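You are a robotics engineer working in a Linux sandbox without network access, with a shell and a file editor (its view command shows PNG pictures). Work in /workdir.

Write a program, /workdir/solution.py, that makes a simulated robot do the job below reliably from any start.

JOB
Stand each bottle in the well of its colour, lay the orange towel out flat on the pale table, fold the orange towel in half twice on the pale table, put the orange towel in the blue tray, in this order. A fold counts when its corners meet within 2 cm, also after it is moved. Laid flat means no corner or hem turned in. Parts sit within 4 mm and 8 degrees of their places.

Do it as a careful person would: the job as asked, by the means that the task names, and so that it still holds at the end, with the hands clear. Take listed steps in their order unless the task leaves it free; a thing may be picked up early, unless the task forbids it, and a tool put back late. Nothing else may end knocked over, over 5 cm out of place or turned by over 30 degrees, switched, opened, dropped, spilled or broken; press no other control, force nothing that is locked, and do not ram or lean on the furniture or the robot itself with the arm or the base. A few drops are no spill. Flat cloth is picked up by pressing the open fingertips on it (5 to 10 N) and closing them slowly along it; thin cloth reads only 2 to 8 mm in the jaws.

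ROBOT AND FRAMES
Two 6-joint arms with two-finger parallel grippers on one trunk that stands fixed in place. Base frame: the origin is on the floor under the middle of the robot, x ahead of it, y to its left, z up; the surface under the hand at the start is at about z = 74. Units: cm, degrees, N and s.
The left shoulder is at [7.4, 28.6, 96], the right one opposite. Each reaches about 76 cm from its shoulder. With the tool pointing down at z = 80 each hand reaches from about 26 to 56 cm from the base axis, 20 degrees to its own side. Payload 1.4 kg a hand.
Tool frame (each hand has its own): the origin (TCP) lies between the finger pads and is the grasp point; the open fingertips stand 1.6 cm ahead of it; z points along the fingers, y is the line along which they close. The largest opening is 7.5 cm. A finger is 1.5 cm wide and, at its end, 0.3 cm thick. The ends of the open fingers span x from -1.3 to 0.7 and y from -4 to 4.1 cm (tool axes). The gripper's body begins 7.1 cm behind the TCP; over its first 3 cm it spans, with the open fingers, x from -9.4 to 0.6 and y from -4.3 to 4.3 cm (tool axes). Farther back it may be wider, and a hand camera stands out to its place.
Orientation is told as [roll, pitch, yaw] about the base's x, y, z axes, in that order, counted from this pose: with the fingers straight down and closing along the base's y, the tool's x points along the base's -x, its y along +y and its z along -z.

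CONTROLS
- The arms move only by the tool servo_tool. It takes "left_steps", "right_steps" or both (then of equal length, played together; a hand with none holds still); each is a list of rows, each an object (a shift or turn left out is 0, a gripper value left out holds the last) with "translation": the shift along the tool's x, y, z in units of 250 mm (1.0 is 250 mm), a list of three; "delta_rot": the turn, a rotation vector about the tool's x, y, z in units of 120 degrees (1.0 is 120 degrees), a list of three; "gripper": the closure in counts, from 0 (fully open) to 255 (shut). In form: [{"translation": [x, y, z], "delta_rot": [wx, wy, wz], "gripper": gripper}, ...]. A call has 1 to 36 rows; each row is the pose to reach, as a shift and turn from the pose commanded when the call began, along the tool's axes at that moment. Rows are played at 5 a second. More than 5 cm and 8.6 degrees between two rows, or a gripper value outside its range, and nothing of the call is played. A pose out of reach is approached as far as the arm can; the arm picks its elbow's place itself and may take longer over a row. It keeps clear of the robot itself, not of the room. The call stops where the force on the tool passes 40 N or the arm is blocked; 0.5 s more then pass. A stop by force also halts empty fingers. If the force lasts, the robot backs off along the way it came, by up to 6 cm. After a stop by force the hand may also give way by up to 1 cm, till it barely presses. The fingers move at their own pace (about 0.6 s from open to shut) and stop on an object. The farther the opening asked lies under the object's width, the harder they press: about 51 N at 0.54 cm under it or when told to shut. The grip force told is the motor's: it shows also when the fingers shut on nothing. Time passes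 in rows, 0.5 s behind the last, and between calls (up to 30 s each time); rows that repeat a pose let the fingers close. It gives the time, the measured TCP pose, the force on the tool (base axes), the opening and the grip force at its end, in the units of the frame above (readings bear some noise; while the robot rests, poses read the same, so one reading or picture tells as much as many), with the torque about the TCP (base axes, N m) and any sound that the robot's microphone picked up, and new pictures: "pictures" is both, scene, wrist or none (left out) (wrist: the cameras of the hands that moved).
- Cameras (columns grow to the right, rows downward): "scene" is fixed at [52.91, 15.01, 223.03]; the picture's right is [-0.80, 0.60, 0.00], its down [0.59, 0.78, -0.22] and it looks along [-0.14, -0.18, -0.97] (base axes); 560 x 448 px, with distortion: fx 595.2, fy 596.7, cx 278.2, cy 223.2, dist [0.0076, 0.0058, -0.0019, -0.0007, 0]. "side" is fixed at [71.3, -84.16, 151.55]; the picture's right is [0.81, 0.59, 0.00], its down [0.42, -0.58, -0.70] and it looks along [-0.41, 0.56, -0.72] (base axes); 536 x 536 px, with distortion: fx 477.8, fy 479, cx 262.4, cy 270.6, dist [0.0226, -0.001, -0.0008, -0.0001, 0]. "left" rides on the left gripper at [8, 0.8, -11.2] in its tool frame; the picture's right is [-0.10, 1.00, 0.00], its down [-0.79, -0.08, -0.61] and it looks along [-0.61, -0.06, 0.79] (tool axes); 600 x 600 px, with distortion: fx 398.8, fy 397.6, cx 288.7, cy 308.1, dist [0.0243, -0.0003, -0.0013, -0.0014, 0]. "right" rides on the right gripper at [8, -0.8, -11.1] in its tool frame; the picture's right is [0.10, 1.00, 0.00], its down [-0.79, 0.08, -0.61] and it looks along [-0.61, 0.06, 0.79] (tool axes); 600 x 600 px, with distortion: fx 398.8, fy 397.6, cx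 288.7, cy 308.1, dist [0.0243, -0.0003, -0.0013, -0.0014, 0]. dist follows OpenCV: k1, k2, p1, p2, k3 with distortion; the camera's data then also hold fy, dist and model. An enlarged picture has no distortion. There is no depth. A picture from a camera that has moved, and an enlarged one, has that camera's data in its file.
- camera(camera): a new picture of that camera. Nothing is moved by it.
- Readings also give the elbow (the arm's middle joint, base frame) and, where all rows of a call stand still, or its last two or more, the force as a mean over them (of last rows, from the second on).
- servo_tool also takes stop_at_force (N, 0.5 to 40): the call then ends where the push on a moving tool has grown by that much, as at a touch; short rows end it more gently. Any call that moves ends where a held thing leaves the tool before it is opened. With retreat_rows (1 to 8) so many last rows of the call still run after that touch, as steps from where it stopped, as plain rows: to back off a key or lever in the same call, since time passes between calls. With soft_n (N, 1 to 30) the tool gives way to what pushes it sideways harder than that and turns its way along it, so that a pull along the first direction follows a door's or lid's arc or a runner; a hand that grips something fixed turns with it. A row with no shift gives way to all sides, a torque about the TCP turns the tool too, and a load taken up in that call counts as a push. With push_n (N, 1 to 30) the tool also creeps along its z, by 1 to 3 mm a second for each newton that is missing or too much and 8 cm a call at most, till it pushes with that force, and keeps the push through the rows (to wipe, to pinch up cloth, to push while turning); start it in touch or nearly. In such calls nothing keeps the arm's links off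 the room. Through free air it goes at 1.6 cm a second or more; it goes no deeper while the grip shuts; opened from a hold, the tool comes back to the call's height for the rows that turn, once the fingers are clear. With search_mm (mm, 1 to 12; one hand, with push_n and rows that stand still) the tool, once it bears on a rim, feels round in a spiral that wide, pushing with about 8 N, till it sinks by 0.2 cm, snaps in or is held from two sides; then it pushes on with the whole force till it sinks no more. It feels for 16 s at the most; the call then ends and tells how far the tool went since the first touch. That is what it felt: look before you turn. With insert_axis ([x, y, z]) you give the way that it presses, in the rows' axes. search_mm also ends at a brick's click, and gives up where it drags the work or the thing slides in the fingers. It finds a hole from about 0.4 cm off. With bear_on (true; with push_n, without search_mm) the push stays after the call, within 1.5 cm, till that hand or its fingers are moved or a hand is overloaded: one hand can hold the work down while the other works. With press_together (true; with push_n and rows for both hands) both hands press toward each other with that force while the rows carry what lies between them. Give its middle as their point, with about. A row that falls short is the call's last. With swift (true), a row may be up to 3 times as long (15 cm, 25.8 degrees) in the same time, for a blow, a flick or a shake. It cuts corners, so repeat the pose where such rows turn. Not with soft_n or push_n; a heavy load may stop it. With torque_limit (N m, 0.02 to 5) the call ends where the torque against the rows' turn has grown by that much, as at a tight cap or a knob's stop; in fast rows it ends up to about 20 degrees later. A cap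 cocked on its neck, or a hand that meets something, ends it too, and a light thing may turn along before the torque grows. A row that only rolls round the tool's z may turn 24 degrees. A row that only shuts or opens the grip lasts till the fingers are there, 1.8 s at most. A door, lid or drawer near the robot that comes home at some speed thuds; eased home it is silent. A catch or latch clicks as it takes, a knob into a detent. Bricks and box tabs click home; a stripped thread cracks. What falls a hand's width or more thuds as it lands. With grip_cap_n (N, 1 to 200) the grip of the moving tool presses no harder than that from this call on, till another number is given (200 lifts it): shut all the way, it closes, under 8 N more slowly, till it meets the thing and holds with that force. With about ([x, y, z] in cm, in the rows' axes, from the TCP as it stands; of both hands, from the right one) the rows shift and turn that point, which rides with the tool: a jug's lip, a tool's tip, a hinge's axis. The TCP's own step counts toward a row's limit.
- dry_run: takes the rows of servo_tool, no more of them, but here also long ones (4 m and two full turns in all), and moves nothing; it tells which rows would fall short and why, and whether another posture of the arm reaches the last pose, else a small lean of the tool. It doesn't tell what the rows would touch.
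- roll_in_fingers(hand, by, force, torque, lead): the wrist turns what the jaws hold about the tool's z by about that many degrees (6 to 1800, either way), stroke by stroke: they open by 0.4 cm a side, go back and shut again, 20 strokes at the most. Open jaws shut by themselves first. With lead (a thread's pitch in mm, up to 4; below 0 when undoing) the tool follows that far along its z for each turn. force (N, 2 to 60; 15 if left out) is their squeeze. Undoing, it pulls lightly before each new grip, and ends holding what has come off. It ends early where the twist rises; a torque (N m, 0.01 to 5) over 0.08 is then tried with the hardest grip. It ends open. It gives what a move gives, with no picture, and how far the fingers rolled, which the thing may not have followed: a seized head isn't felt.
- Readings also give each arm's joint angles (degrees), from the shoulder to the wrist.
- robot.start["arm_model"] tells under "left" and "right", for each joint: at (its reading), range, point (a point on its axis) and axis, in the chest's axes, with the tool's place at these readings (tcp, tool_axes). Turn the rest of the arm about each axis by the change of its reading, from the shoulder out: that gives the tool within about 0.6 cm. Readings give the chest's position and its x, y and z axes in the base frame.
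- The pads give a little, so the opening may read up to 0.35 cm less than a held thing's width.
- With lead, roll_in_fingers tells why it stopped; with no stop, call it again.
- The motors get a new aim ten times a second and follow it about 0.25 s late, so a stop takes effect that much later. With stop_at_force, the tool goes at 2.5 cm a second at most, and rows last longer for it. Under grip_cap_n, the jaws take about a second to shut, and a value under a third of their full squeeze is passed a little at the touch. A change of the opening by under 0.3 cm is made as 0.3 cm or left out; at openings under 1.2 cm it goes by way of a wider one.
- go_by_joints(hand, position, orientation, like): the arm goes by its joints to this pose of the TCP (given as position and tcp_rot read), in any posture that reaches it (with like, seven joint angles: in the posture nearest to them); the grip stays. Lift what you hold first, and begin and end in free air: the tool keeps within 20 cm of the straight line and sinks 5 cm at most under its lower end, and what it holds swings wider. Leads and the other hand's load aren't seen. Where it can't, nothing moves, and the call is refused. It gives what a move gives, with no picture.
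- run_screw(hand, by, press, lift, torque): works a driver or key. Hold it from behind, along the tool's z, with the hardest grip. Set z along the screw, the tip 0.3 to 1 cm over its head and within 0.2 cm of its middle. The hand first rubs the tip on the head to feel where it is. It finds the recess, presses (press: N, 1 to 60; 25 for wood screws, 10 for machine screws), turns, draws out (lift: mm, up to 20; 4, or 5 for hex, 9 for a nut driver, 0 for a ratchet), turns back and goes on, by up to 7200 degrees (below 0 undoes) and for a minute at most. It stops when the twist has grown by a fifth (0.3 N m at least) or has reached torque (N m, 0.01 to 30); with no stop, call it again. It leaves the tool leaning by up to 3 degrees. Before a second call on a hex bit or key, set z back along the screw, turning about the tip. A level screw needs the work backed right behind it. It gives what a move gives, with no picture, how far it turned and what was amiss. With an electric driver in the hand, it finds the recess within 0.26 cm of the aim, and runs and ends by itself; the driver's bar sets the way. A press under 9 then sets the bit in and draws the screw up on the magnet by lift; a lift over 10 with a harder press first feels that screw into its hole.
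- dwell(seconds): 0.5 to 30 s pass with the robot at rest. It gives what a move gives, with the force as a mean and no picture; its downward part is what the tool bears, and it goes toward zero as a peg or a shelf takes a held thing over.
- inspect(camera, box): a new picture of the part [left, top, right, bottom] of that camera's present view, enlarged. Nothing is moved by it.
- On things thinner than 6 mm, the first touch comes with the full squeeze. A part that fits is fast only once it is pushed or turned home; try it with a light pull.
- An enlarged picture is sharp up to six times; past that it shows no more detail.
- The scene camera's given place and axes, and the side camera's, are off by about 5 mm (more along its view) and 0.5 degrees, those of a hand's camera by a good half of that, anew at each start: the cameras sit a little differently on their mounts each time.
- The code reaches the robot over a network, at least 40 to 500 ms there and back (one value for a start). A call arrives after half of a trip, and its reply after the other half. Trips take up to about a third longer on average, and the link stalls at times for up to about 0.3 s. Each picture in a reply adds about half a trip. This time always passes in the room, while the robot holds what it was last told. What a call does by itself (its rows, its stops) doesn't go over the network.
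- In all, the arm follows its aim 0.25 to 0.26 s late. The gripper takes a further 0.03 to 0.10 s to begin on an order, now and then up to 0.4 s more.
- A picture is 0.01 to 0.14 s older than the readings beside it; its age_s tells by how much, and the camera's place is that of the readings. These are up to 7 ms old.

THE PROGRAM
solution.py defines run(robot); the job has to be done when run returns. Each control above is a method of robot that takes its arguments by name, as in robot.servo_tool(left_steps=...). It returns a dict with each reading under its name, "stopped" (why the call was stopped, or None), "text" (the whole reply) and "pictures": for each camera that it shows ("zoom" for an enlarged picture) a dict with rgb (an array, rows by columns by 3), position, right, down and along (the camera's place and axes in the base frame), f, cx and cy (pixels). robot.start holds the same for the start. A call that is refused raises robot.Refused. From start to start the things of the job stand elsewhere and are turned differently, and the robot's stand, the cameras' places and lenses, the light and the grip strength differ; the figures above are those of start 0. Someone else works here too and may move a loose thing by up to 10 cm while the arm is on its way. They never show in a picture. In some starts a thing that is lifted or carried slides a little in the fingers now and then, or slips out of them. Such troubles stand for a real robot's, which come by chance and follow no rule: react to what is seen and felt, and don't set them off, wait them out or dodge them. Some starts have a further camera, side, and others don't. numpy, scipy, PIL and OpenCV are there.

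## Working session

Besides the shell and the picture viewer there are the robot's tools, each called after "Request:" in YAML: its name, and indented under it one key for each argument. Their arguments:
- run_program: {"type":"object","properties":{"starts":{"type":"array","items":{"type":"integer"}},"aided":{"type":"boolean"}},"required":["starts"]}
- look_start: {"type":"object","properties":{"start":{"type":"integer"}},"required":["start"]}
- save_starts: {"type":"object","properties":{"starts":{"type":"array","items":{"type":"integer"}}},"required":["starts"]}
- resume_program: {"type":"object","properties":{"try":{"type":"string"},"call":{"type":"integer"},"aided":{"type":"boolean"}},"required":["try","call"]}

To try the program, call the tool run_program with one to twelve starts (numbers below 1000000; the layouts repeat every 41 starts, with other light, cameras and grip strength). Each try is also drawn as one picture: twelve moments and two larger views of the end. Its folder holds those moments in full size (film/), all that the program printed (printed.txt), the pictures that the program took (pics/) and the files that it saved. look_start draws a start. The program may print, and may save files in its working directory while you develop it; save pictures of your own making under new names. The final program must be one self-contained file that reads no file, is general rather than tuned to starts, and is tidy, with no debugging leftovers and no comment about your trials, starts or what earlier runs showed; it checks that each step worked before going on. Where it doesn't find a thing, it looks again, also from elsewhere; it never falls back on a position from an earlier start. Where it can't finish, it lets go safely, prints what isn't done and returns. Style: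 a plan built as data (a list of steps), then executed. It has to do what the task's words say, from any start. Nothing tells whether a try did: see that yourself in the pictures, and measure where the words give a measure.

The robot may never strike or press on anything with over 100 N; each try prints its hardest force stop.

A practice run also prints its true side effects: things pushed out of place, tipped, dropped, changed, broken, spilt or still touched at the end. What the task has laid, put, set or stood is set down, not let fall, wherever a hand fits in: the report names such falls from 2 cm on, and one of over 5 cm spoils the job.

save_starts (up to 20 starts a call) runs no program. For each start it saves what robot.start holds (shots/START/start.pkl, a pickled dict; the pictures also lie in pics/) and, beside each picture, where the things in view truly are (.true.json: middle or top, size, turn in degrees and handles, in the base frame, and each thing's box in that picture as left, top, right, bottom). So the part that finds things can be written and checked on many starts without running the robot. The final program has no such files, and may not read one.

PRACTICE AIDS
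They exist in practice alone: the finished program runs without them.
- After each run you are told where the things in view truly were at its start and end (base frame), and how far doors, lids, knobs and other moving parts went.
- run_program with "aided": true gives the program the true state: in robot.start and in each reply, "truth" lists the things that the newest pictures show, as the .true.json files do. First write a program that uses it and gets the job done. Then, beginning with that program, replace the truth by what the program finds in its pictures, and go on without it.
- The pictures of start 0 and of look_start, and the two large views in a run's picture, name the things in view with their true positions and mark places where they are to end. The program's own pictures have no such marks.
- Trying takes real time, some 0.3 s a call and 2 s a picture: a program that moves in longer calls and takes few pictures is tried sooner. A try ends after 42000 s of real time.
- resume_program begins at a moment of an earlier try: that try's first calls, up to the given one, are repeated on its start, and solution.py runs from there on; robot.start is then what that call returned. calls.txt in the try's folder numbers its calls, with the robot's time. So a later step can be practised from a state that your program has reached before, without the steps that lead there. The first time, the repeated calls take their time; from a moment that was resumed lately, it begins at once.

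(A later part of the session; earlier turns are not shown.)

```bash
cd /workdir; cat > dev/hf1.py <<'EOF'
import re,glob,sys,numpy as np
# tilt changes of the holder fits, by kind
for r in sorted(glob.glob('runs/090_start*')):
    L=[l for l in open(r+'/log.txt') if ' mv ' not in l]
    out=[];k=None
    for l in L:
        if 'INSERT' in l: k=0; out.append('|')
        if 'holder score' in l: k='S'
        if 'holder fit' in l:
            v=[float(x) for x in re.findall(r'-?\d+\.?\d*(?:e-?\d+)?',l[l.index('['):])]
            out.append(f"{k}:({v[2]:.1f},{v[3]:.1f},{v[4]:.1f})")
            if k!='S' and k is not None: k+=1
    print(r[-4:],' '.join(out)[:900])
EOF
python3 dev/hf1.py
```

```text
t101 S:(2102.0,2102.0,0.1) | 0:(791.0,791.0,0.1) 1:(790.0,799.0,0.1) | 0:(940.0,940.0,0.1) 1:(790.0,795.0,0.1) | 0:(1027.0,1058.0,0.1) 1:(861.0,904.0,0.1) | 0:(1002.0,1079.0,0.1) 1:(847.0,954.0,0.1) | 0:(735.0,748.0,0.1) 1:(661.0,709.0,0.1) S:(1283.0,1289.0,0.1)
t102 S:(1710.0,1710.0,0.1) | 0:(827.0,827.0,0.1) 1:(948.0,989.0,0.1) | 0:(1114.0,1132.0,0.1) 1:(887.0,898.0,0.1) | 0:(643.0,643.0,0.1) 1:(611.0,628.0,0.1) | 0:(619.0,620.0,0.1) 1:(771.0,830.0,0.1) | 0:(721.0,747.0,0.1) 1:(575.0,595.0,0.1) S:(1140.0,1147.0,0.1)
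t103 S:(2247.0,2247.0,0.1) S:(2250.0,2250.0,0.1) S:(2254.0,2254.0,0.1) S:(2256.0,2256.0,0.1) | 0:(1183.0,1183.0,0.1) 1:(707.0,708.0,0.1) | 0:(1304.0,1304.0,0.1) 1:(1199.0,1229.0,0.1) S:(1709.0,1709.0,0.1) | S:(1688.0,1688.0,0.1) | S:(1697.0,1697.0,0.1) | 0:(690.0,690.0,0.1) 1:(679.0,710.0,0.1) | 0:(589.0,590.0,0.1) 1:(602.0,662.0,0.1) | 0:(662.0,734.0,0.1) 1:(587.0,620.0,0.1) S:(1237.0,1254.0,0.1)
t104 S:(1966.0,1969.0,0.1) | 0:(1468.0,1468.0,0.1) 1:(1426.0,1427.0,0.1) | 0:(1177.0,1177.0,0.1) 1:(1070.0,1072.0,0.1) | 0:(999.0,999.0,0.1) 1:(948.0,971.0,0.1) | 0:(838.0,871.0,0.1) 1:(967.0,1073.0,0.1) | 0:(623.0,687.0,0.1) 1:(509.0,579.0,0.1) S:(1398.0,1508.0,0.1) S:(1437.0,1567.0,0.1) S:(1449.0,1579.0,0.1)
rt59 S:(1065.0,1065.0,0.1) | S:(922.0,923.0,0.1) | 0:(1648.0,1648.0,0.1) 1:(1627.0,1628.0,0.1) | 0:(880.0,887.0,0.1) 1:(869.0,916.0,0.1) S:(974.0,974.0,0.1) | S:(973.0,973.0,0.1) | 0:(1970.0,1970.0,0.1) 1:(1926.0,1948.0,0.1) | 0:(923.0,923.0,0.1) 1:(855.0,877.0,0.1) | 0:(714.0,735.0,0.1) 1:(666.0,699.0,0.1) | 0:(1010.0,1100.0,0.1) 1:(1008.0,1122.0,0.1) | 0:(701.0,702.0,0.1) 1:(473.0,484.0,0.1) S:(880.0,914.0,0.1) S:(880.0,914.0,0.1)
rt82 S:(1824.0,1824.0,0.1) | S:(1815.0,1815.0,0.1) | 0:(1268.0,1268.0,0.1) 1:(1030.0,1040.0,0.1) | 0:(777.0,777.0,0.1) 1:(867.0,940.0,0.1) | 0:(1156.0,1168.0,0.1) 1:(991.0,1041.0,0.1) S:(1379.0,1380.0,0.1) | 0:(380.0,394.0,0.1) 1:(404.0,416.0,0.1) S:(1087.0,1088.0,0.1) | 0:(690.0,695.0,0.1) 1:(771.0,889.0,0.1) S:(1263.0,1263.0,0.1)
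rt90 S:(1320.0,1320.0,0.1) | 0:(1308.0,1308.0,0.1) 1:(1106.0,1118.0,0.1) | 0:(1421.0,1468.0,0.1) 1:(1386.0,1453.0,0.1) | 0:(687.0,687.0,0.1) 1:(612.0,625.0,0.1) | 0:(662.0,663.0,0.1) 1:(603.0,607.0,0.1) | 0:(675.0,675.0,0.1) 1:(450.0,460.0,0.1) S:(1109.0,1110.0,0.1)
rt95 S:(2312.0,2312.0,0.1) | 0:(1358.0,1358.0,0.1) 1:(1204.0,1204.0,0.1) | 0:(1938.0,1955.0,0.1) 1:(1950.0,2002.0,0.1) | 0:(999.0,1010.0,0.1) 1:(916.0,931.0,0.1) | 0:(881.0,885.0,0.1) 1:(723.0,808.0,0.1) | 0:(725.0,741.0,0.1) 1:(743.0,817.0,0.1) | 0:(824.0,841.0,0.1) 1:(643.0,664.0,0.1) | 0:(609.0,613.0,0.1) 1:(566.0,704.0,0.1) | 0:(632.0,703.0,0.1) 1:(740.0,901.0,0.2) | 0:(662.0,669.0,0.1) 1:(526.0,546.0,0.1) | 0:(613.0,639.0,0.1) 1:(546.0,684.0,0.2) | 0:(665.0,705.0,0.1) 1:(613.0,677.0,0.1) | 0:(820.0,879.0,0.1) 1:(712.0,795.0,0.1) | 0:(740.0,741.0,0.1) 1:(736.0,778.0,0.1) | 0:(732.0,740.0,0.1) 1:(739.0,794.0,0.1) | 0:(613.0,627.0,0.1) 1:(575.0,724.0,0.1) | 0:(800.0,815.0,0.1) 1:(693.0,848.0,0.2) S:(1749.0,1828.0,0.1) | 0:(715.0,715.0,0.1) 1:(508.0,528.0,0.1) S:(1504.0,1573.0,0.1)
rt96 S:(2153.0,2153.0,0.1) | 0:(1362.0,1362.0,0.1) 1:(1206.0,1206.0,0.1) | 0:(758.0,759.0,0.1) 1:(1111.0,1113.0,0.1) | 0:(1408.0,1414.0,0.1) 1:(1141.0,1179.0,0.1) | 0:(817.0,817.0,0.1) 1:(673.0,678.0,0.1) | 0:(690.0,701.0,0.1) 1:(670.0,693.0,0.1) S:(1083.0,1099.0,0.1)
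rt97 S:(2003.0,2003.0,0.1) | 0:(713.0,713.0,0.1) | 0:(1296.0,1298.0,0.1) 1:(1004.0,1055.0,0.1) | 0:(643.0,643.0,0.1) 1:(603.0,608.0,0.1) | 0:(556.0,590.0,0.1) 1:(314.0,362.0,0.1) S:(1584.0,1663.0,0.1) | 0:(614.0,614.0,0.1) 1:(495.0,517.0,0.1) S:(1632.0,1704.0,0.1) | S:(1581.0,1651.0,0.1) S:(1153.0,1172.0,0.1) | 0:(592.0,592.0,0.1) 1:(527.0,571.0,0.1) S:(1332.0,1399.0,0.1)
rt98 S:(1966.0,1966.0,0.1) | 0:(1042.0,1042.0,0.1) 1:(985.0,999.0,0.1) | 0:(1000.0,1030.0,0.1) 1:(1232.0,1414.0,0.1) S:(1876.0,1878.0,0.1) | 0:(1518.0,1572.0,0.1) 1:(1379.0,1438.0,0.1) S:(1672.0,1673.0,0.1) S:(1453.0,1455.0,0.1) | 0:(1062.0,1062.0,0.1) 1:(915.0,963.0,0.1) | 0:(745.0,774.0,0.1) 1:(648.0,661.0,0.1) | 0:(816.0,848.0,0.1) 1:(517.0,557.0,0.1) | 0:(711.0,711.0,0.1) 1:(653.0,666.0,0.1) S:(1162.0,1194.0,0.1)
rt99 S:(2038.0,2038.0,0.1) | 0:(2096.0,2096.0,0.1) 1:(2072.0,2072.0,0.1) | 0:(1019.0,1071.0,0.1) 1:(1006.0,1040.0,0.1) | 0:(597.0,603.0,0.1) 1:(427.0,520.0,0.2) | 0:(1187.0,1207.0,0.1) 1:(1051.0,1121.0,0.1) S:(1414.0,1419.0,0.1) S:(1381.0,1385.0,0.1) | 0:(588.0,588.0,0.1) 1:(466.0,467.0,0.1) S:(1115.0,1122.0,0.1) S:(1139.0,1146.0,0.1) S:(1133.0,1141.0,0.1) S:(1133.0,1139.0,0.1) S:(1134.0,1142.0,0.1) S:(1133.0,1139.0,0.1) S:(1135.0,1140.0,0.1) S:(1135.0,1141.0,0.1) S:(1134.0,1141.0,0.1) S:(1131.0,1138.0,0.1) S:(1136.0,1144.0,0.1) S:(1127.0,1133.0,0.1) S:(1130.0,1136.0,0.1) S:(1138.0,1144.0,0.1) S:(1137.0,1142.0,0.1) S:(1134.0,1142.0,0.1) S:(1137.0,1144.0,0.1) S:(1135.0,1143.0,0.1) S:(1179.0,1188.0,0.1) S:(1135.0,1143.0,0.1) S:(1133.0,1141.0,0.1) S:(1133.0,1141.0,0.1) S:(1132.0,1140.0,0.1)
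```

```bash
cd /workdir; sed -i "s/l\[l.index('\['):\]/l[l.rindex('['):]/" dev/hf1.py; python3 dev/hf1.py | cut -c1-700; ls runs/090_start98; cat dev/v.py; head -c 1500 runs/090_start98/log.txt
```

```text
t101 S:(0.0,0.0,0.1) | 0:(-0.0,0.0,0.0) 1:(-0.0,0.1,-0.9) | 0:(-0.0,0.0,0.4) 1:(-0.0,0.0,-0.9) | 0:(0.0,0.0,0.4) 1:(0.0,0.1,0.1) | 0:(0.0,0.1,0.1) 1:(-0.0,-0.0,-0.1) | 0:(0.0,0.0,0.1) 1:(0.0,-0.0,0.2) S:(0.0,0.0,0.0)
t102 S:(0.0,0.0,-0.0) | 0:(0.0,0.1,0.2) 1:(-0.1,0.1,3.3) | 0:(0.3,0.4,1.0) 1:(-0.1,-0.1,-4.1) | 0:(0.0,-0.0,-0.1) 1:(0.0,-0.1,0.2) | 0:(0.0,0.0,-1.0) 1:(0.0,-0.2,-0.1) | 0:(-0.1,-0.0,0.4) 1:(0.1,0.1,3.3) S:(0.0,0.0,-0.0)
t103 S:(-0.0,0.0,0.2) S:(-0.0,0.0,0.2) S:(-0.0,0.0,0.2) S:(-0.0,0.0,0.3) | 0:(0.0,-0.0,-0.8) 1:(0.0,0.1,-0.2) | 0:(-0.0,0.1,-0.0) 1:(0.0,0.1,0.0) S:(-0.0,0.0,0.2) | S:(-0.0,0.0,0.1) | S:(-0.0,0.0,0.1) | 0:(-0.0,-0.0,0.2) 1:(0.1,0.0,-1.8) | 0:(-0.1,-0.0,1.1) 1:(-0.1,-0.5,-2.3) | 0:(0.2,0.0,1.5) 1:(0.1,0.0,-0.0) S:(-0.0,0.0,-0.1)
t104 S:(-0.0,-0.0,0.5) | 0:(0.0,0.1,2.8) 1:(-0.0,0.3,0.2) | 0:(0.0,0.1,-0.0) 1:(-0.0,-0.0,-0.0) | 0:(-0.1,0.0,-0.2) 1:(0.0,0.1,0.1) | 0:(0.0,-0.0,-0.0) 1:(-0.0,-0.0,0.1) | 0:(0.0,0.0,-0.1) 1:(0.0,-0.0,-0.3) S:(-0.0,0.0,0.1) S:(-0.0,0.0,0.2) S:(-0.0,0.0,0.2)
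rt59 S:(-0.0,0.0,-0.2) | S:(-0.0,0.0,-0.1) | 0:(0.1,0.1,0.0) 1:(0.1,0.0,0.3) | 0:(-0.0,0.0,0.3) 1:(-0.0,0.1,-0.3) S:(-0.0,0.0,-0.1) | S:(-0.0,0.0,-0.1) | 0:(0.1,-0.1,0.2) 1:(0.0,-0.1,-0.1) | 0:(0.0,-0.0,0.1) 1:(-0.0,-0.1,-0.3) | 0:(0.1,0.0,0.5) 1:(0.1,-0.3,-2.3) | 0:(0.0,0.2,1.6) 1:(-0.1,0.1,-0.5) | 0:(-0.0,0.1,0.9) 1:(0.1,-0.3,-0.7) S:(0.1,-0.2,0.0) S:(0.1,-0.2,0.0)
rt82 S:(-0.0,-0.0,0.0) | S:(-0.0,-0.0,0.0) | 0:(-0.1,-0.1,0.1) 1:(0.0,-0.1,0.1) | 0:(-0.0,0.0,0.1) 1:(-0.1,-0.1,-0.1) | 0:(0.0,-0.0,-0.1) 1:(0.1,-0.6,0.9) S:(-0.0,-0.0,0.0) | 0:(0.1,-0.2,-0.5) 1:(0.0,-0.1,0.1) S:(-0.0,0.0,0.0) | 0:(-0.0,-0.0,0.2) 1:(0.0,-0.1,0.2) S:(-0.0,0.0,0.0)
rt90 S:(-0.0,-0.0,0.0) | 0:(0.1,0.1,0.0) 1:(0.0,0.1,0.1) | 0:(-0.0,0.1,-0.1) 1:(-0.0,0.5,0.6) | 0:(-0.0,-0.0,0.2) 1:(0.0,-0.1,0.2) | 0:(0.0,0.0,-0.3) 1:(0.0,0.0,-0.0) | 0:(-0.0,-0.0,-0.8) 1:(0.1,0.0,-0.4) S:(-0.0,-0.0,-0.0)
rt95 S:(-0.0,0.0,0.0) | 0:(0.1,0.1,0.5) 1:(0.0,0.2,0.4) | 0:(-0.1,-0.2,-0.8) 1:(-0.1,-0.5,-0.1) | 0:(0.0,0.0,0.0) 1:(0.0,-0.0,0.3) | 0:(0.1,0.1,-0.0) 1:(0.0,0.1,5.4) | 0:(-0.2,-0.0,-3.4) 1:(0.1,-0.0,-0.8) | 0:(0.1,-0.0,-0.5) 1:(-0.0,0.0,-4.9) | 0:(0.2,0.1,1.7) 1:(0.4,-0.2,8.2) | 0:(-0.3,0.0,-3.0) 1:(-0.4,0.6,0.3) | 0:(0.2,-0.1,-1.2) 1:(0.0,0.1,-0.7) | 0:(-0.0,0.0,-1.1) 1:(0.4,0.1,5.2) | 0:(0.1,0.0,-1.4) 1:(-0.0,-0.2,-0.9) | 0:(-0.2,-0.0,-3.0) 1:(0.2,0.3,-1.7) | 0:(-0.3,-0.0,2.0) 1:(-0.3,0.1,-5.4) | 0:(0.3,0.0,2.9) 1:(0.1,0.3,1.2) | 0:(-0.1,-0.0,-0.4) 1:(0.2,-0.1,5.9) | 0:(-0.2,0.2,-2.3) 1:(0.1,0.4,-0.6) S:(-0.0,0.0,0.1) | 0:(-0.0,-0.1,0.3) 1:(0.1,-0.3,-0.8) S:(-0.0,0.0,0.1)
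rt96 S:(0.0,0.0,-0.1) | 0:(0.1,0.1,0.4) 1:(0.0,0.2,0.4) | 0:(-0.1,-0.0,-0.1) 1:(0.0,-0.1,0.1) | 0:(-0.0,-0.0,-0.2) 1:(0.1,-0.6,0.4) | 0:(-0.0,0.0,0.2) 1:(0.0,-0.1,0.5) | 0:(0.0,0.0,-0.2) 1:(0.0,-0.1,0.2) S:(0.0,0.0,-0.1)
rt97 S:(0.0,0.0,-0.5) | 0:(0.1,0.0,-0.6) | 0:(0.1,-0.0,0.3) 1:(-0.0,-0.1,0.1) | 0:(-0.0,-0.0,-0.1) 1:(-0.0,-0.0,0.2) | 0:(0.4,0.1,-4.5) 1:(0.3,0.1,-0.8) S:(0.0,0.0,-0.2) | 0:(0.0,-0.1,0.6) 1:(0.1,-0.0,-0.6) S:(0.0,0.0,-0.3) | S:(0.0,0.0,-0.2) S:(-0.0,-0.0,-0.1) | 0:(0.0,-0.1,0.7) 1:(0.3,-0.1,-1.9) S:(0.0,0.0,-0.2)
rt98 S:(-0.0,-0.0,0.1) | 0:(-0.0,0.1,-0.4) 1:(-0.0,0.0,0.1) | 0:(0.0,0.0,-0.4) 1:(0.1,0.1,0.7) S:(-0.0,-0.0,0.0) | 0:(-0.0,0.1,0.0) 1:(0.1,-0.2,0.3) S:(-0.0,-0.0,0.1) S:(-0.0,-0.0,0.1) | 0:(-0.1,0.0,-0.6) 1:(0.1,0.7,3.3) | 0:(0.1,-0.1,-1.6) 1:(0.0,-0.1,0.1) | 0:(-0.0,-0.0,-4.6) 1:(0.1,-0.2,0.5) | 0:(-0.1,-0.0,2.4) 1:(0.0,-0.1,0.9) S:(-0.0,-0.0,0.0)
rt99 S:(0.0,0.0,-0.4) | 0:(0.0,-0.1,0.1) 1:(0.0,-0.2,0.1) | 0:(-0.0,0.0,0.1) 1:(-0.1,0.2,-0.8) | 0:(0.1,-0.1,-0.3) 1:(0.1,0.1,0.1) | 0:(-0.1,0.0,0.5) 1:(-0.1,-0.2,0.6) S:(0.0,0.0,-0.2) S:(0.0,0.0,-0.2) | 0:(0.0,0.0,-0.1) 1:(0.1,-0.1,0.0) S:(0.0,0.0,-0.1) S:(0.0,0.0,-0.1) S:(0.0,0.0,-0.1) S:(0.0,0.0,-0.1) S:(0.0,0.0,-0.1) S:(0.0,0.0,-0.1) S:(0.0,0.0,-0.1) S:(0.0,0.0,-0.1) S:(0.0,0.0,-0.1) S:(0.0,0.0,-0.1) S:(0.0,0.0,-0.1) S:(0.0,0.0,-0.1) S:(0.0,0.0,-0.1) S:(0.0,0.0,-0.1) S:(0.0,0.0,-0.1) S:(0.0,0.0,-0.1) S:(0.0,0.0,-0.1) S:(0.0,0.0,-0.1) S:(0.0,0.0,-0.2) S:(0.0,0.0,-0.1) S:(0.0,0.0,-0.1) S:(0.0,0.0,-0.1) S:(0.0,0.0,-0.1)
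cal.pkl
calls.txt
d250_low.jpg
d252_low.jpg
d291_low.jpg
d293_low.jpg
film
film.png
log.txt
pics
printed.txt
solution.py
views.pkl
#!/usr/bin/env python3
# v.py run cols size first last [name]: views from views.pkl
import sys,glob,cv2
sys.path.insert(0,'/workdir/dev')
from common import *
def views(run):
    import sol
    out=[]
    with open(f'/workdir/runs/{run}/views.pkl','rb') as f:
        while True:
            try: d=pickle.load(f)
            except EOFError: break
            v=sol.View(cv2.imdecode(d['jpg'],1),d['K'],sol.Pose(*d['pose']));v.balance=d['balance'];v.n=d['n'];v.name=d['name'];v.truth=d['truth'];v.tools={h:sol.Pose(*p) for h,p in d['tools'].items()};v.openings=d['openings'];out.append(v)
    return out
if __name__=='__main__':
    a=sys.argv;V=[v for v in views(a[1]) if int(a[4])<=v.n<=int(a[5]) and (len(a)<7 or v.name in a[6:])]
    montage([v.rgb for v in V],int(a[2]),'/workdir/viz/a.jpg',[v.n for v in V],int(a[3]));print(len(V))
[0 0s] STEP calibrate the arms and the cameras 1
[1 1s]    mv l tip [29.45 15.61 95.57] err [-0.01 -0.01  0.  ] 0.01 F [-0.9 -0.7  0.7] w 7.51   
[1 1s]    mv r tip [ 31.31 -11.61  95.56] err [0. 0. 0.] 0.01 F [-1.1 -0.4 -0.4] w 7.51   
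[2 4s]    mv l tip [ 8.26  4.04 98.02] err [-0.   -0.06 -0.01] 0.29 F [-0.9 -0.3 -1.1] w 7.51   
[2 4s]    mv r tip [ 45.34 -57.59  92.94] err [-0.1   0.03  0.04] 0.15 F [ 2.7 -2.6  1.1] w 7.51   
[7 10s]    mv l tip [31.11 15.6  92.52] err [ 0.02 -0.01  0.11] 0.23 F [-2.2  0.3 -0.6] w 0.0   
[7 10s]    mv r tip [ 31.03 -15.66  92.29] err [-0.05 -0.04 -0.12] 0.21 F [ 0.3 -0.5 -0.4] w 0.0   
[9 10s] calibration [1, 1] [ 0.39  1.86 -1.1  -0.14] cost 7.81
[10 14s]    mv l tip [44.61 16.07 89.28] err [ 0.15 -0.02 -0.12] 0.55 F [-2.9  0.4 -0.6] w 0.0   
[10 14s]    mv r tip [ 44.43 -16.15  89.3 ] err [-0.03 -0.07 -0.1 ] 0.41 F [-3.4 -1.1 -0.4] w 0.0   
[12 14s] calibration [2, 2] [ 0.53  1.77 -0.18  0.06] cost 13.35
[13 19s]    mv l tip [61.93 15.02 93.6 ] err [-0.09  0.03 -0.15] 0.26 F [-4.5  0.1 -0.8] w 0.0   
[13 19s]    mv r tip [ 61.99 -15.    93.68] err [-0.02 -0.03 -0.07] 0.37 F [1.2 0.3 1.5] w 0.0   
[15 19s] calibration [3, 3] [ 0.5   1.41 -0.31  0.14] cost 28.9
[16 24s]    mv l tip [46.24 16.8  90.21] err [-0.09  0.01 -0.26] 0.43 F [ 2.  -0.4  0.5] w 0.0   
[16 24s]    mv r tip [ 46.34 -16.83  90.31] err [-0.   -0.04 -0.15] 0.31 F [1.2 0.4 1.8] w 0.0   
[18 24s] calibration [4, 4] [0.31 1.48 0.04 0.33] cost 40.06
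[19 27s]    mv l tip [36.
```

```bash
cd /workdir; cat > dev/hf2.py <<'EOF'
import re,glob,sys,numpy as np
sys.path.insert(0,'/workdir/dev')
from v import *
import sol
src=open('/workdir/dev/sol.py').read()
import inspect
base=inspect.getsource(sol.fit_holder)
fits={}
for name,sp in (('old','[0.7, 0.7, 0.25, 1.0, 2.0, 2.0]'),('t.5','[0.7, 0.7, 0.25, 0.5, 0.5, 2.0]'),('t.2','[0.7, 0.7, 0.25, 0.2, 0.2, 2.0]')):
    ns=dict(vars(sol)); ns['dbg']=lambda *a:None
    exec(re.sub(r'spread = np.array\(\[.*?\]\)',f'spread = np.array({sp})',base),ns); fits[name]=ns['fit_holder']
sol.dbg=lambda *a:None
np.set_printoptions(precision=2,suppress=True)
for run in sys.argv[1:]:
    V={v.n:v for v in views(run)}
    L=[l for l in open(f'runs/{run}/log.txt') if ' mv ' not in l]
    H={};col=None;scene=False
    for l in L:
        m=re.match(r'\[(\d+) ',l)
        if not m: continue
        n=int(m.group(1))
        if 'INSERT' in l: col=l.split()[3]
        if 'holder score' in l: scene=True; continue
        if 'holder fit' in l:
            v=V[max(k for k in V if k<=n)]
            if scene:
                try: h=sol.find_holder(v); H={k:h for k in fits}
                except Exception as e: print('scene',e)
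                scene=False; continue
            row=[]
            for k in fits:
                try:
                    H[k]=fits[k](v,H[k]); w=sol.placed(H[k].pose,H[k].wells[col])
                    if k=='old': w0=w
                    row.append(f"{k} {w-w0 if k!='old' else w} tilt {np.degrees(np.arccos(H[k].pose.R[2,2])):.1f}")
                except sol.Trouble as e: row.append(k+' FAIL')
            print(run[-3:],n,col,' | '.join(row))
        if 'lowered -0.1' in l: print('      ',l.strip())
EOF
python3 dev/hf2.py 090_start95 090_start102 090_start98 2>&1 | cut -c1-150
```

```text
t95 31 red old [42.96 11.01 77.81] tilt 0.3 | t.5 [-0.01 -0.   -0.03] tilt 0.1 | t.2 [-0.01 -0.   -0.03] tilt 0.0
t95 33 red old [43.03 10.92 77.9 ] tilt 0.8 | t.5 [-0.01 -0.01 -0.05] tilt 0.2 | t.2 [-0.02 -0.01 -0.09] tilt 0.0
       [36 44s] lowered -0.1 [ 0.12 -0.06 -0.07]
t95 47 yellow old [42.98 20.47 77.68] tilt 0.2 | t.5 [-0.  0.  0.] tilt 0.1 | t.2 [-0.    0.    0.01] tilt 0.0
t95 49 yellow old [43.08 20.46 77.62] tilt 0.3 | t.5 [-0.    0.01  0.  ] tilt 0.1 | t.2 [0.   0.01 0.  ] tilt 0.0
       [52 64s] lowered -0.1 [0.01 0.02 0.04]
t95 63 green old [43.21 30.49 77.67] tilt 0.3 | t.5 [-0.  0.  0.] tilt 0.1 | t.2 [ 0. -0.  0.] tilt 0.0
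t95 65 green old [43.23 30.56 77.59] tilt 0.4 | t.5 [ 0.   -0.01  0.01] tilt 0.1 | t.2 [ 0.   -0.01  0.03] tilt 0.0
       [68 82s] lowered -0.1 [0.04 0.08 0.01]
       [81 102s] lowered -0.1 [-0.88  0.28  0.57]
       [95 123s] lowered -0.1 [0.71 0.09 1.01]
t95 106 purple old [42.94 15.71 77.75] tilt 0.4 | t.5 [-0.   -0.01 -0.04] tilt 0.1 | t.2 [-0.   -0.   -0.03] tilt 0.0
t95 108 purple old [42.9  15.66 78.31] tilt 6.2 | t.5 [ 0.01 -0.03 -0.25] tilt 0.4 | t.2 [ 0.01 -0.02 -0.24] tilt 0.0
       [112 144s] lowered -0.1 [ 0.07 -0.06 -0.03]
t95 123 red old [42.95 10.92 77.94] tilt 2.4 | t.5 [ 0.    0.01 -0.  ] tilt 0.3 | t.2 [-0.    0.01  0.  ] tilt 0.0
t95 125 red old [42.87 10.76 77.89] tilt 1.7 | t.5 [ 0.01  0.02 -0.03] tilt 0.2 | t.2 [-0.    0.02  0.02] tilt 0.0
       [128 161s] lowered -0.1 [-0.03  0.02  0.06]
       [141 179s] lowered -0.1 [-0.94  0.22  0.08]
       [155 199s] lowered -0.1 [ 0.53 -0.01  0.88]
t95 166 blue old [43.24 25.58 77.65] tilt 1.0 | t.5 [-0.   -0.01  0.09] tilt 0.2 | t.2 [-0.   -0.01  0.14] tilt 0.0
t95 168 blue old [43.25 25.58 78.03] tilt 4.2 | t.5 [ 0.02  0.03 -0.26] tilt 0.2 | t.2 [ 0.02  0.03 -0.31] tilt 0.0
       [172 219s] lowered -0.1 [-0.28  0.09  0.98]
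t95 185 purple old [42.92 15.64 77.72] tilt 2.3 | t.5 [0.   0.01 0.12] tilt 0.2 | t.2 [-0.    0.01  0.1 ] tilt 0.0
t95 187 purple old [42.9  15.7  78.87] tilt 6.0 | t.5 [ 0.01  0.03 -0.03] tilt 1.1 | t.2 [ 0.02  0.05 -0.01] tilt 0.2
       [192 251s] lowered -0.1 [-1.15 -0.2   0.67]
t95 205 yellow old [43.07 21.01 77.99] tilt 2.7 | t.5 [0.   0.15 0.32] tilt 0.9 | t.2 [0.01 0.16 0.36] tilt 0.2
t95 207 yellow old [42.93 20.42 77.59] tilt 2.8 | t.5 [0.02 0.08 0.11] tilt 0.8 | t.2 [0.02 0.11 0.12] tilt 0.1
       [212 286s] lowered -0.1 [ 0.1   0.05 -0.03]
t95 223 blue old [43.29 25.73 77.59] tilt 1.9 | t.5 [-0.   -0.03  0.09] tilt 0.8 | t.2 [-0.   -0.02  0.07] tilt 0.1
t95 225 blue old [43.26 25.71 77.71] tilt 1.3 | t.5 [-0.  0.  0.] tilt 0.8 | t.2 [-0.    0.02 -0.03] tilt 0.1
       [229 308s] lowered -0.1 [0.   0.16 0.2 ]
t95 241 purple old [43.   15.73 77.79] tilt 0.6 | t.5 [-0.   -0.    0.01] tilt 0.7 | t.2 [-0.   -0.01 -0.05] tilt 0.1
t95 243 purple old [43.   15.7  78.59] tilt 5.5 | t.5 [ 0.01  0.02 -0.1 ] tilt 1.3 | t.2 [ 0.01  0.02 -0.17] tilt 0.2
t95 259 green old [43.27 30.63 77.62] tilt 3.8 | t.5 [-0.01 -0.05  0.49] tilt 1.3 | t.2 [ 0.   -0.06  0.63] tilt 0.2
t95 261 green old [43.29 30.54 77.72] tilt 2.8 | t.5 [-0.   -0.    0.12] tilt 1.4 | t.2 [0.   0.   0.17] tilt 0.2
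       [264 363s] lowered -0.1 [-0.04  0.08 -0.09]
t95 275 red old [43.04 11.12 78.04] tilt 0.2 | t.5 [ 0.   -0.01  0.02] tilt 1.2 | t.2 [-0.01 -0.03 -0.09] tilt 0.2
t95 277 red old [43.05 10.91 77.94] tilt 1.6 | t.5 [0.02 0.01 0.17] tilt 1.0 | t.2 [ 0.   -0.01  0.06] tilt 0.2
       [281 384s] lowered -0.1 [-0.1  -0.04 -0.04]
t95 292 blue old [43.34 25.6  77.87] tilt 0.7 | t.5 [ 0.    0.02 -0.11] tilt 1.1 | t.2 [ 0.    0.03 -0.11] tilt 0.2
t95 294 blue old [43.34 25.64 78.06] tilt 5.1 | t.5 [-0.02  0.01 -0.02] tilt 0.2 | t.2 [-0.03  0.01 -0.06] tilt 0.1
       [298 404s] lowered -0.1 [-0.11  0.01 -0.15]
t95 309 red old [42.88 10.9  77.63] tilt 2.1 | t.5 [0.03 0.03 0.42] tilt 0.2 | t.2 [0.03 0.02 0.37] tilt 0.1
t95 311 red old [43.03 11.01 77.93] tilt 1.1 | t.5 [0.01 0.   0.06] tilt 0.2 | t.2 [0.   0.   0.04] tilt 0.1
       [315 425s] lowered -0.1 [ 0.03 -0.12 -0.07]
t95 326 purple old [43.03 15.88 77.86] tilt 1.1 | t.5 [-0.01  0.01  0.  ] tilt 0.1 | t.2 [-0.01  0.01  0.01] tilt 0.1
t95 328 purple old [43.1  15.81 78.57] tilt 4.8 | t.5 [-0.01 -0.03 -0.32] tilt 0.5 | t.2 [-0.   -0.02 -0.33] tilt 0.1
       [332 443s] lowered -0.1 [ 0.13  0.05 -0.03]
t95 343 blue old [43.11 25.78 77.72] tilt 2.6 | t.5 [0.01 0.07 0.18] tilt 0.4 | t.2 [0.01 0.1  0.25] tilt 0.1
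t95 345 blue old [43.1  25.53 77.97] tilt 2.4 | t.5 [0.01 0.05 0.06] tilt 0.7 | t.2 [0.02 0.08 0.12] tilt 0.2
       [358 489s] lowered -0.1 [-0.73  0.52  0.39]
t95 369 blue old [43.31 25.75 77.68] tilt 0.3 | t.5 [ 0. -0.  0.] tilt 0.0 | t.2 [ 0. -0.  0.] tilt 0.0
t95 371 blue old [43.36 25.59 77.81] tilt 0.5 | t.5 [-0.    0.   -0.01] tilt 0.1 | t.2 [-0.    0.01 -0.04] tilt 0.0
       [374 511s] lowered -0.1 [-0.05  0.01 -0.15]
102 32 red old [37.25  7.8  77.74] tilt 0.1 | t.5 [-0.   -0.   -0.01] tilt 0.0 | t.2 [-0.   -0.   -0.01] tilt 0.0
102 34 red old [37.23  7.86 78.16] tilt 3.3 | t.5 [-0.04 -0.01 -0.18] tilt 0.5 | t.2 [-0.05 -0.   -0.23] tilt 0.0
       [40 70s] lowered -0.1 [-0.09  0.02  0.01]
102 51 blue old [40.36 22.02 77.56] tilt 4.2 | t.5 [0.04 0.04 0.24] tilt 0.5 | t.2 [0.05 0.06 0.26] tilt 0.0
102 53 blue old [40.26 22.06 77.82] tilt 0.6 | t.5 [-0.  0.  0.] tilt 0.3 | t.2 [0.   0.01 0.03] tilt 0.0
       [57 96s] lowered -0.1 [-0.03  0.23 -0.11]
102 68 green old [41.24 26.84 77.88] tilt 0.4 | t.5 [ 0.    0.01 -0.04] tilt 0.3 | t.2 [-0.    0.   -0.01] tilt 0.0
102 70 green old [41.04 26.8  77.88] tilt 0.4 | t.5 [ 0.   -0.01  0.01] tilt 0.3 | t.2 [ 0.01 -0.   -0.01] tilt 0.0
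       [73 123s] lowered -0.1 [ 0.07  0.03 -0.16]
       [86 149s] lowered -0.1 [-0.48 -0.04  0.11]
       [100 175s] lowered -0.1 [0.85 0.02 1.15]
102 111 purple old [38.21 12.73 77.87] tilt 0.9 | t.5 [-0.   -0.01  0.03] tilt 0.3 | t.2 [ 0.    0.01 -0.  ] tilt 0.0
102 113 purple old [37.91 12.63 77.9 ] tilt 0.9 | t.5 [-0.   -0.02  0.05] tilt 0.2 | t.2 [-0.   -0.    0.01] tilt 0.0
       [116 200s] lowered -0.1 [-0.08  0.04 -0.13]
102 139 yellow old [39.39 17.44 77.91] tilt 0.3 | t.5 [-0.01 -0.02 -0.04] tilt 0.2 | t.2 [-0.   -0.02 -0.05] tilt 0.0
102 141 yellow old [39.26 17.43 78.01] tilt 3.3 | t.5 [-0.    0.02 -0.09] tilt 0.2 | t.2 [-0.    0.02 -0.07] tilt 0.0
       [145 250s] lowered -0.1 [ 0.06  0.12 -0.22]
t98 32 red old [42.89 17.99 77.67] tilt 0.1 | t.5 [0.   0.   0.01] tilt 0.1 | t.2 [0.   0.   0.01] tilt 0.1
t98 34 red old [42.83 17.84 77.64] tilt 0.3 | t.5 [0.01 0.   0.05] tilt 0.1 | t.2 [0.   0.   0.02] tilt 0.1
       [38 56s] lowered -0.1 [ 0.07 -0.06 -0.  ]
t98 49 blue old [44.4  32.36 77.74] tilt 0.6 | t.5 [-0.01 -0.01 -0.06] tilt 0.1 | t.2 [-0.01 -0.02 -0.11] tilt 0.1
t98 51 blue old [44.5  32.41 77.75] tilt 0.2 | t.5 [ 0.   -0.    0.01] tilt 0.1 | t.2 [-0.   -0.01 -0.  ] tilt 0.1
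       [55 77s] lowered -0.1 [0.41 0.14 1.06]
t98 76 blue old [43.62 32.21 77.67] tilt 0.1 | t.5 [ 0.   -0.   -0.01] tilt 0.0 | t.2 [ 0.   -0.   -0.02] tilt 0.0
t98 78 blue old [43.79 32.05 77.7 ] tilt 0.4 | t.5 [-0.01  0.01  0.04] tilt 0.1 | t.2 [-0.01  0.01  0.05] tilt 0.1
       [104 180s] lowered -0.1 [-0.72 -0.14  0.14]
       [125 215s] lowered -0.1 [0.75 0.24 0.91]
t98 136 yellow old [43.12 27.57 77.63] tilt 0.4 | t.5 [-0.   -0.   -0.03] tilt 0.0 | t.2 [-0.   -0.   -0.03] tilt 0.1
t98 138 yellow old [43.19 27.59 77.77] tilt 2.9 | t.5 [0.02 0.01 0.03] tilt 0.5 | t.2 [ 0.02  0.01 -0.02] tilt 0.1
       [142 237s] lowered -0.1 [ 0.06 -0.05 -0.07]
       [155 259s] lowered -0.1 [-0.53  0.01  0.82]
       [168 282s] lowered -0.1 [ 1.01 -0.13  0.81]
t98 179 green old [43.86 37.24 77.7 ] tilt 1.4 | t.5 [ 0.   -0.01  0.06] tilt 0.4 | t.2 [ 0.   -0.01  0.08] tilt 0.1
t98 181 green old [44.07 37.23 77.71] tilt 1.5 | t.5 [-0.   -0.01  0.04] tilt 0.5 | t.2 [ 0.   -0.    0.03] tilt 0.1
       [184 302s] lowered -0.1 [-0.11  0.13  0.35]
       [199 326s] lowered -0.1 [0.55 0.06 0.78]
t98 210 purple old [43.22 22.71 77.6 ] tilt 3.2 | t.5 [-0.   -0.04  0.1 ] tilt 0.5 | t.2 [ 0.   -0.02  0.07] tilt 0.1
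t98 212 purple old [43.27 22.74 77.73] tilt 2.6 | t.5 [ 0.   -0.09  0.11] tilt 0.2 | t.2 [ 0.   -0.08  0.08] tilt 0.1
       [216 350s] lowered -0.1 [ 0.06 -0.03 -0.03]
t98 227 green old [44.08 37.15 77.86] tilt 0.5 | t.5 [ 0.    0.01 -0.05] tilt 0.2 | t.2 [ 0.    0.01 -0.09] tilt 0.1
t98 229 green old [44.06 37.24 77.7 ] tilt 0.8 | t.5 [-0.  0.  0.] tilt 0.3 | t.2 [0.   0.   0.08] tilt 0.1
       [232 369s] lowered -0.1 [-0.23 -0.06 -0.15]
```

```bash
cd /workdir; python3 dev/c2.py 3 500 090_start95:108,187,243 090_start102:34 090_start98:51,138
```

```text
(no output)
```

View /workdir/viz/a.jpg

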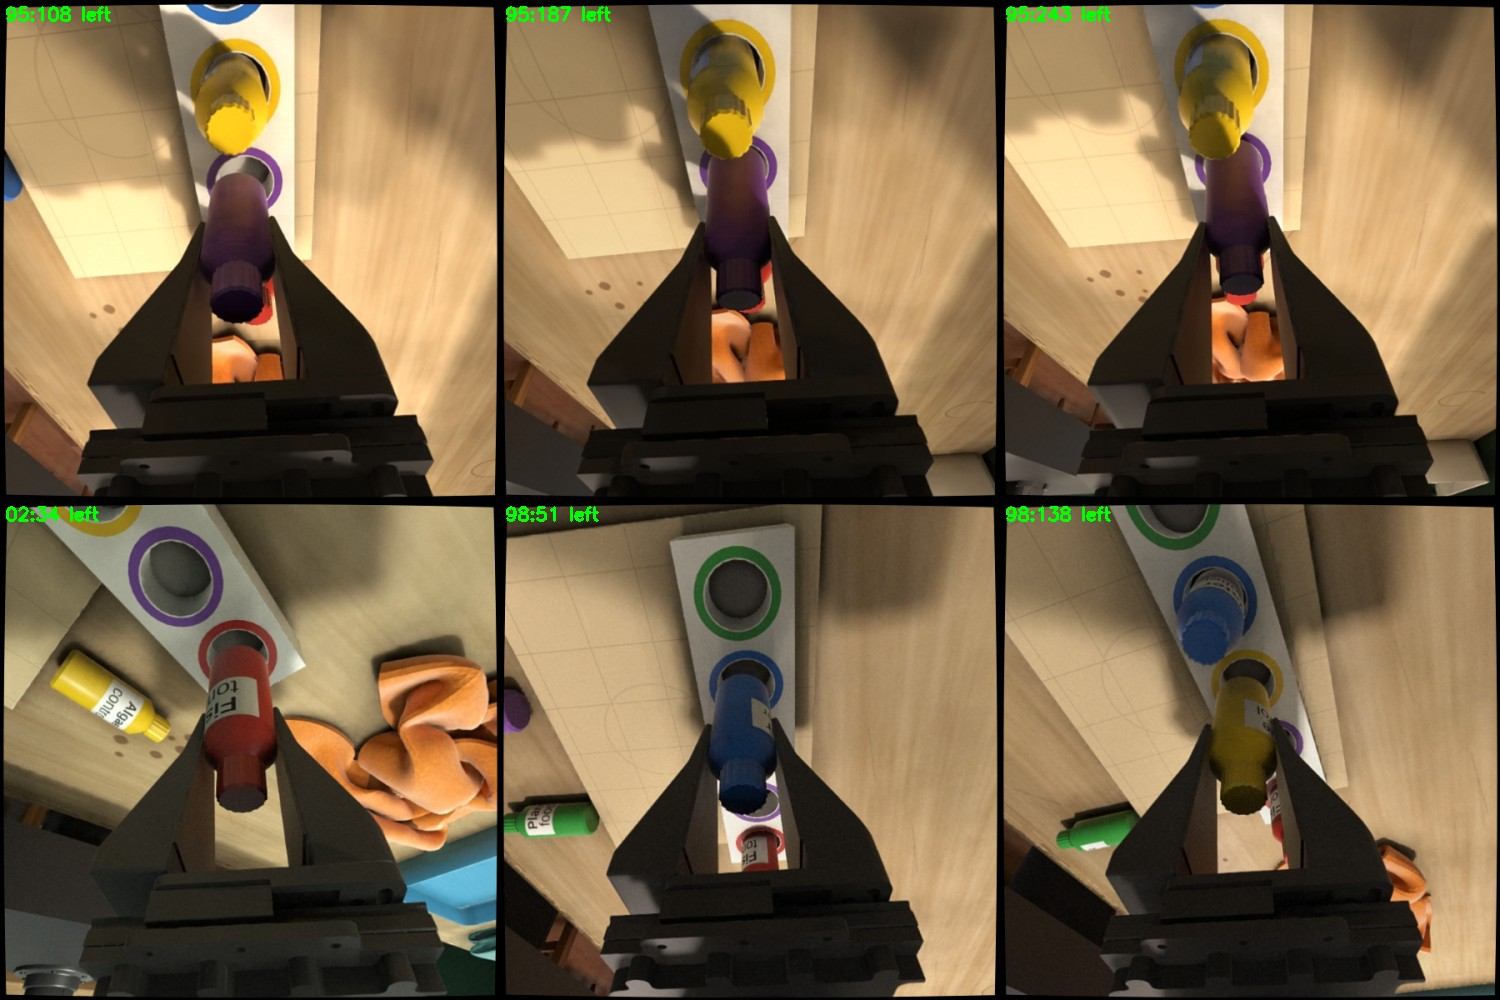

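```bash
cd /workdir; cat > dev/hf2.py <<'EOF'
import re,glob,sys,copy,numpy as np
sys.path.insert(0,'/workdir/dev')
from v import *
import sol
import inspect
base=inspect.getsource(sol.fit_holder)
fits={}
def mk(sp):
    ns=dict(vars(sol)); ns['dbg']=lambda *a:None
    exec(re.sub(r'spread = np.array\(\[.*?\]\)',f'spread = np.array({sp})',base),ns); return ns['fit_holder']
old=mk('[0.7, 0.7, 0.25, 1.0, 2.0, 2.0]')
def level(h): return h._replace(pose=sol.frame(sol.at_height(h.pose.p,77.7),sol.bearing(h.pose.R[:,0])))
def var(sp,mask):
    f=mk(sp)
    def g(v,h,col,second):
        if mask and second:
            v=copy.copy(v); pts=sol.placed(sol.Pose(sol.placed(level(h).pose,h.wells[col]+1.2*sol.UP),np.eye(3)),sol.BOTTLE*[1.15,1.15,1])
            v.rgb=v.rgb*~sol.hull_mask(v.rgb.shape,v.pixel(pts))[...,None]
        return f(v,level(h))
    return g
fits={'old':lambda v,h,c,s:old(v,h),'a':var('[0.7,0.7,0.25,0.5,0.5,2]',0),'b':var('[0.7,0.7,0.1,0.4,0.4,2]',0),'c':var('[0.7,0.7,0.25,0.5,0.5,2]',1),'d':var('[0.7,0.7,0.1,0.4,0.4,2]',1)}
sol.dbg=lambda *a:None
np.set_printoptions(precision=2,suppress=True)
E={k:[] for k in fits};F={k:0 for k in fits}
for run in sys.argv[1:]:
    V={v.n:v for v in views(run)}
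    L=[l for l in open(f'runs/{run}/log.txt') if ' mv ' not in l]
    H={};col=None;scene=False;k2=0
    for l in L:
        m=re.match(r'\[(\d+) ',l)
        if not m: continue
        n=int(m.group(1))
        if 'INSERT' in l: col=l.split()[3];k2=0
        if 'STAND' in l or 'TROUBLE' in l: col=None
        if 'holder score' in l: scene=True; continue
        if 'holder fit' in l:
            v=V[max(k for k in V if k<=n)]
            if scene:
                try: h=sol.find_holder(v); H={k:h for k in fits}
                except Exception as e: print('scene',e)
                scene=False; continue
            if not col: continue
            for k in fits:
                try: H[k]=fits[k](v,H[k],col,k2>0)
                except sol.Trouble as e: F[k]+=1
            k2+=1
        if 'lowered -0.1' in l and col and k2:
            r=np.array([float(x) for x in re.findall(r'-?\d+\.?\d*',l[l.rindex('['):])])
            if r[2]<0.4:
                t=sol.placed(H['old'].pose,H['old'].wells[col]+[r[0],r[1],0])
                for k in fits:
                    w=sol.placed(H[k].pose,H[k].wells[col]); E[k].append([*(w-t)[:2],w[2]-77.7])
            col=None
for k in fits:
    e=np.array(E[k]); print(k,len(e),'fail',F[k],'mean',e.mean(0),'sd',e.std(0),'max',abs(e).max(0))
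EOF
(python3 dev/hf2.py 090_start95 090_start102 090_start98 090_start59 090_start82 090_start90 & python3 dev/hf2.py 090_start96 090_start97 090_start99 090_start101 090_start103 090_start104; wait) 2>&1 | cut -c1-150
```

```text
old 30 fail 0 mean [-0.03 -0.    0.04] sd [0.07 0.08 0.19] max [0.2  0.19 0.6 ]
a 30 fail 0 mean [-0.03 -0.    0.08] sd [0.08 0.08 0.11] max [0.21 0.2  0.34]
b 30 fail 0 mean [-0.03  0.    0.03] sd [0.08 0.08 0.06] max [0.21 0.2  0.19]
c 30 fail 0 mean [-0.03 -0.    0.1 ] sd [0.08 0.09 0.12] max [0.21 0.2  0.37]
d 30 fail 0 mean [-0.03  0.    0.04] sd [0.08 0.08 0.06] max [0.21 0.2  0.2 ]
scene the bottle holder is not in sight
old 39 fail 0 mean [0.   0.01 0.13] sd [0.07 0.08 0.2 ] max [0.23 0.23 0.87]
a 39 fail 0 mean [0.   0.01 0.09] sd [0.07 0.09 0.14] max [0.23 0.24 0.59]
b 39 fail 0 mean [0.   0.01 0.04] sd [0.07 0.09 0.07] max [0.22 0.24 0.24]
c 39 fail 0 mean [-0.    0.01  0.09] sd [0.07 0.09 0.09] max [0.23 0.24 0.25]
d 39 fail 0 mean [-0.    0.01  0.04] sd [0.07 0.09 0.05] max [0.22 0.25 0.11]
```

```bash
cd /workdir; cat > /tmp/q.py <<'EOF'
import sys
sys.path.insert(0,'/workdir/dev')
from v import *
import sol
for run,ns in (('090_start98',(24,62)),('090_start97',(24,127,170)),('090_start59',(24,))):
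    V=views(run)
    for n in ns:
        v=max((v for v in V if v.n<=n and v.name=='scene'),key=lambda v:v.n)
        print(run,v.n)
        for t in v.truth:
            nm=t.get('name')
            if 'blue' in nm and 'tray' not in nm or 'board' in nm or 'mat' in nm or 'purple' in nm: print('   ',{k:t[k] for k in t if k!='box'})
        try:
            h=sol.find_holder(v); b=sol.find_board(v,h); print('   board',b.p.round(1),sol.bearing(b.R[:,0]).round(0))
        except Exception as e: print(e)
EOF
python3 /tmp/q.py 2>&1 | grep -v "holder " | cut -c1-220; grep -v " mv " runs/090_start59/log.txt | grep -B16 "does not go into" | cut -c1-160
```

```text
090_start98 24
Traceback (most recent call last):
  File "/tmp/q.py", line 11, in <module>
    nm=t.get('name')
       ^^^^^
AttributeError: 'str' object has no attribute 'get'
[35 64s] before grip red [ 0.01 -0.33  0.  ]
[40 71s] holder fit 1648 1648 0.12 [ 0.02 -0.16  0.08  0.05  0.03 -0.18]
[42 72s] holder fit 1627 1628 0.12 [-0.06 -0.22  0.07  0.04  0.26 -0.24]
[45 76s] aligned [-0.04  0.06  0.54]
[46 77s] lowered 1.37 [-0.   -0.01  1.59]
[47 78s] lowered -0.1 [-0.09 -0.01 -0.14]
[51 81s] STEP stand each bottle in its well 3
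[51 81s] INSERT purple 1.17 left [ 0.  0. -1.] 5.0
[53 84s] pieces purple [0.04] 0
[53 84s] before grip purple [-0.13 -0.16  0.  ]
[58 91s] holder fit 880 887 0.12 [-0.14  0.36 -0.02  0.04  0.27  0.17]
[60 92s] holder fit 869 916 0.12 [ 0.02 -0.07 -0.    0.08 -0.33 -0.2 ]
[61 94s] aligned [-0.01  0.06  0.73]
[62 95s] lowered 1.46 [-0.03  0.01  1.46]
[63 96s] lowered -0.1 [-0.17  0.34  0.67]
[65 114s] SEARCHED [-0.31  0.26 -1.11]
[65 114s] TROUBLE the purple bottle does not go into its well 
```

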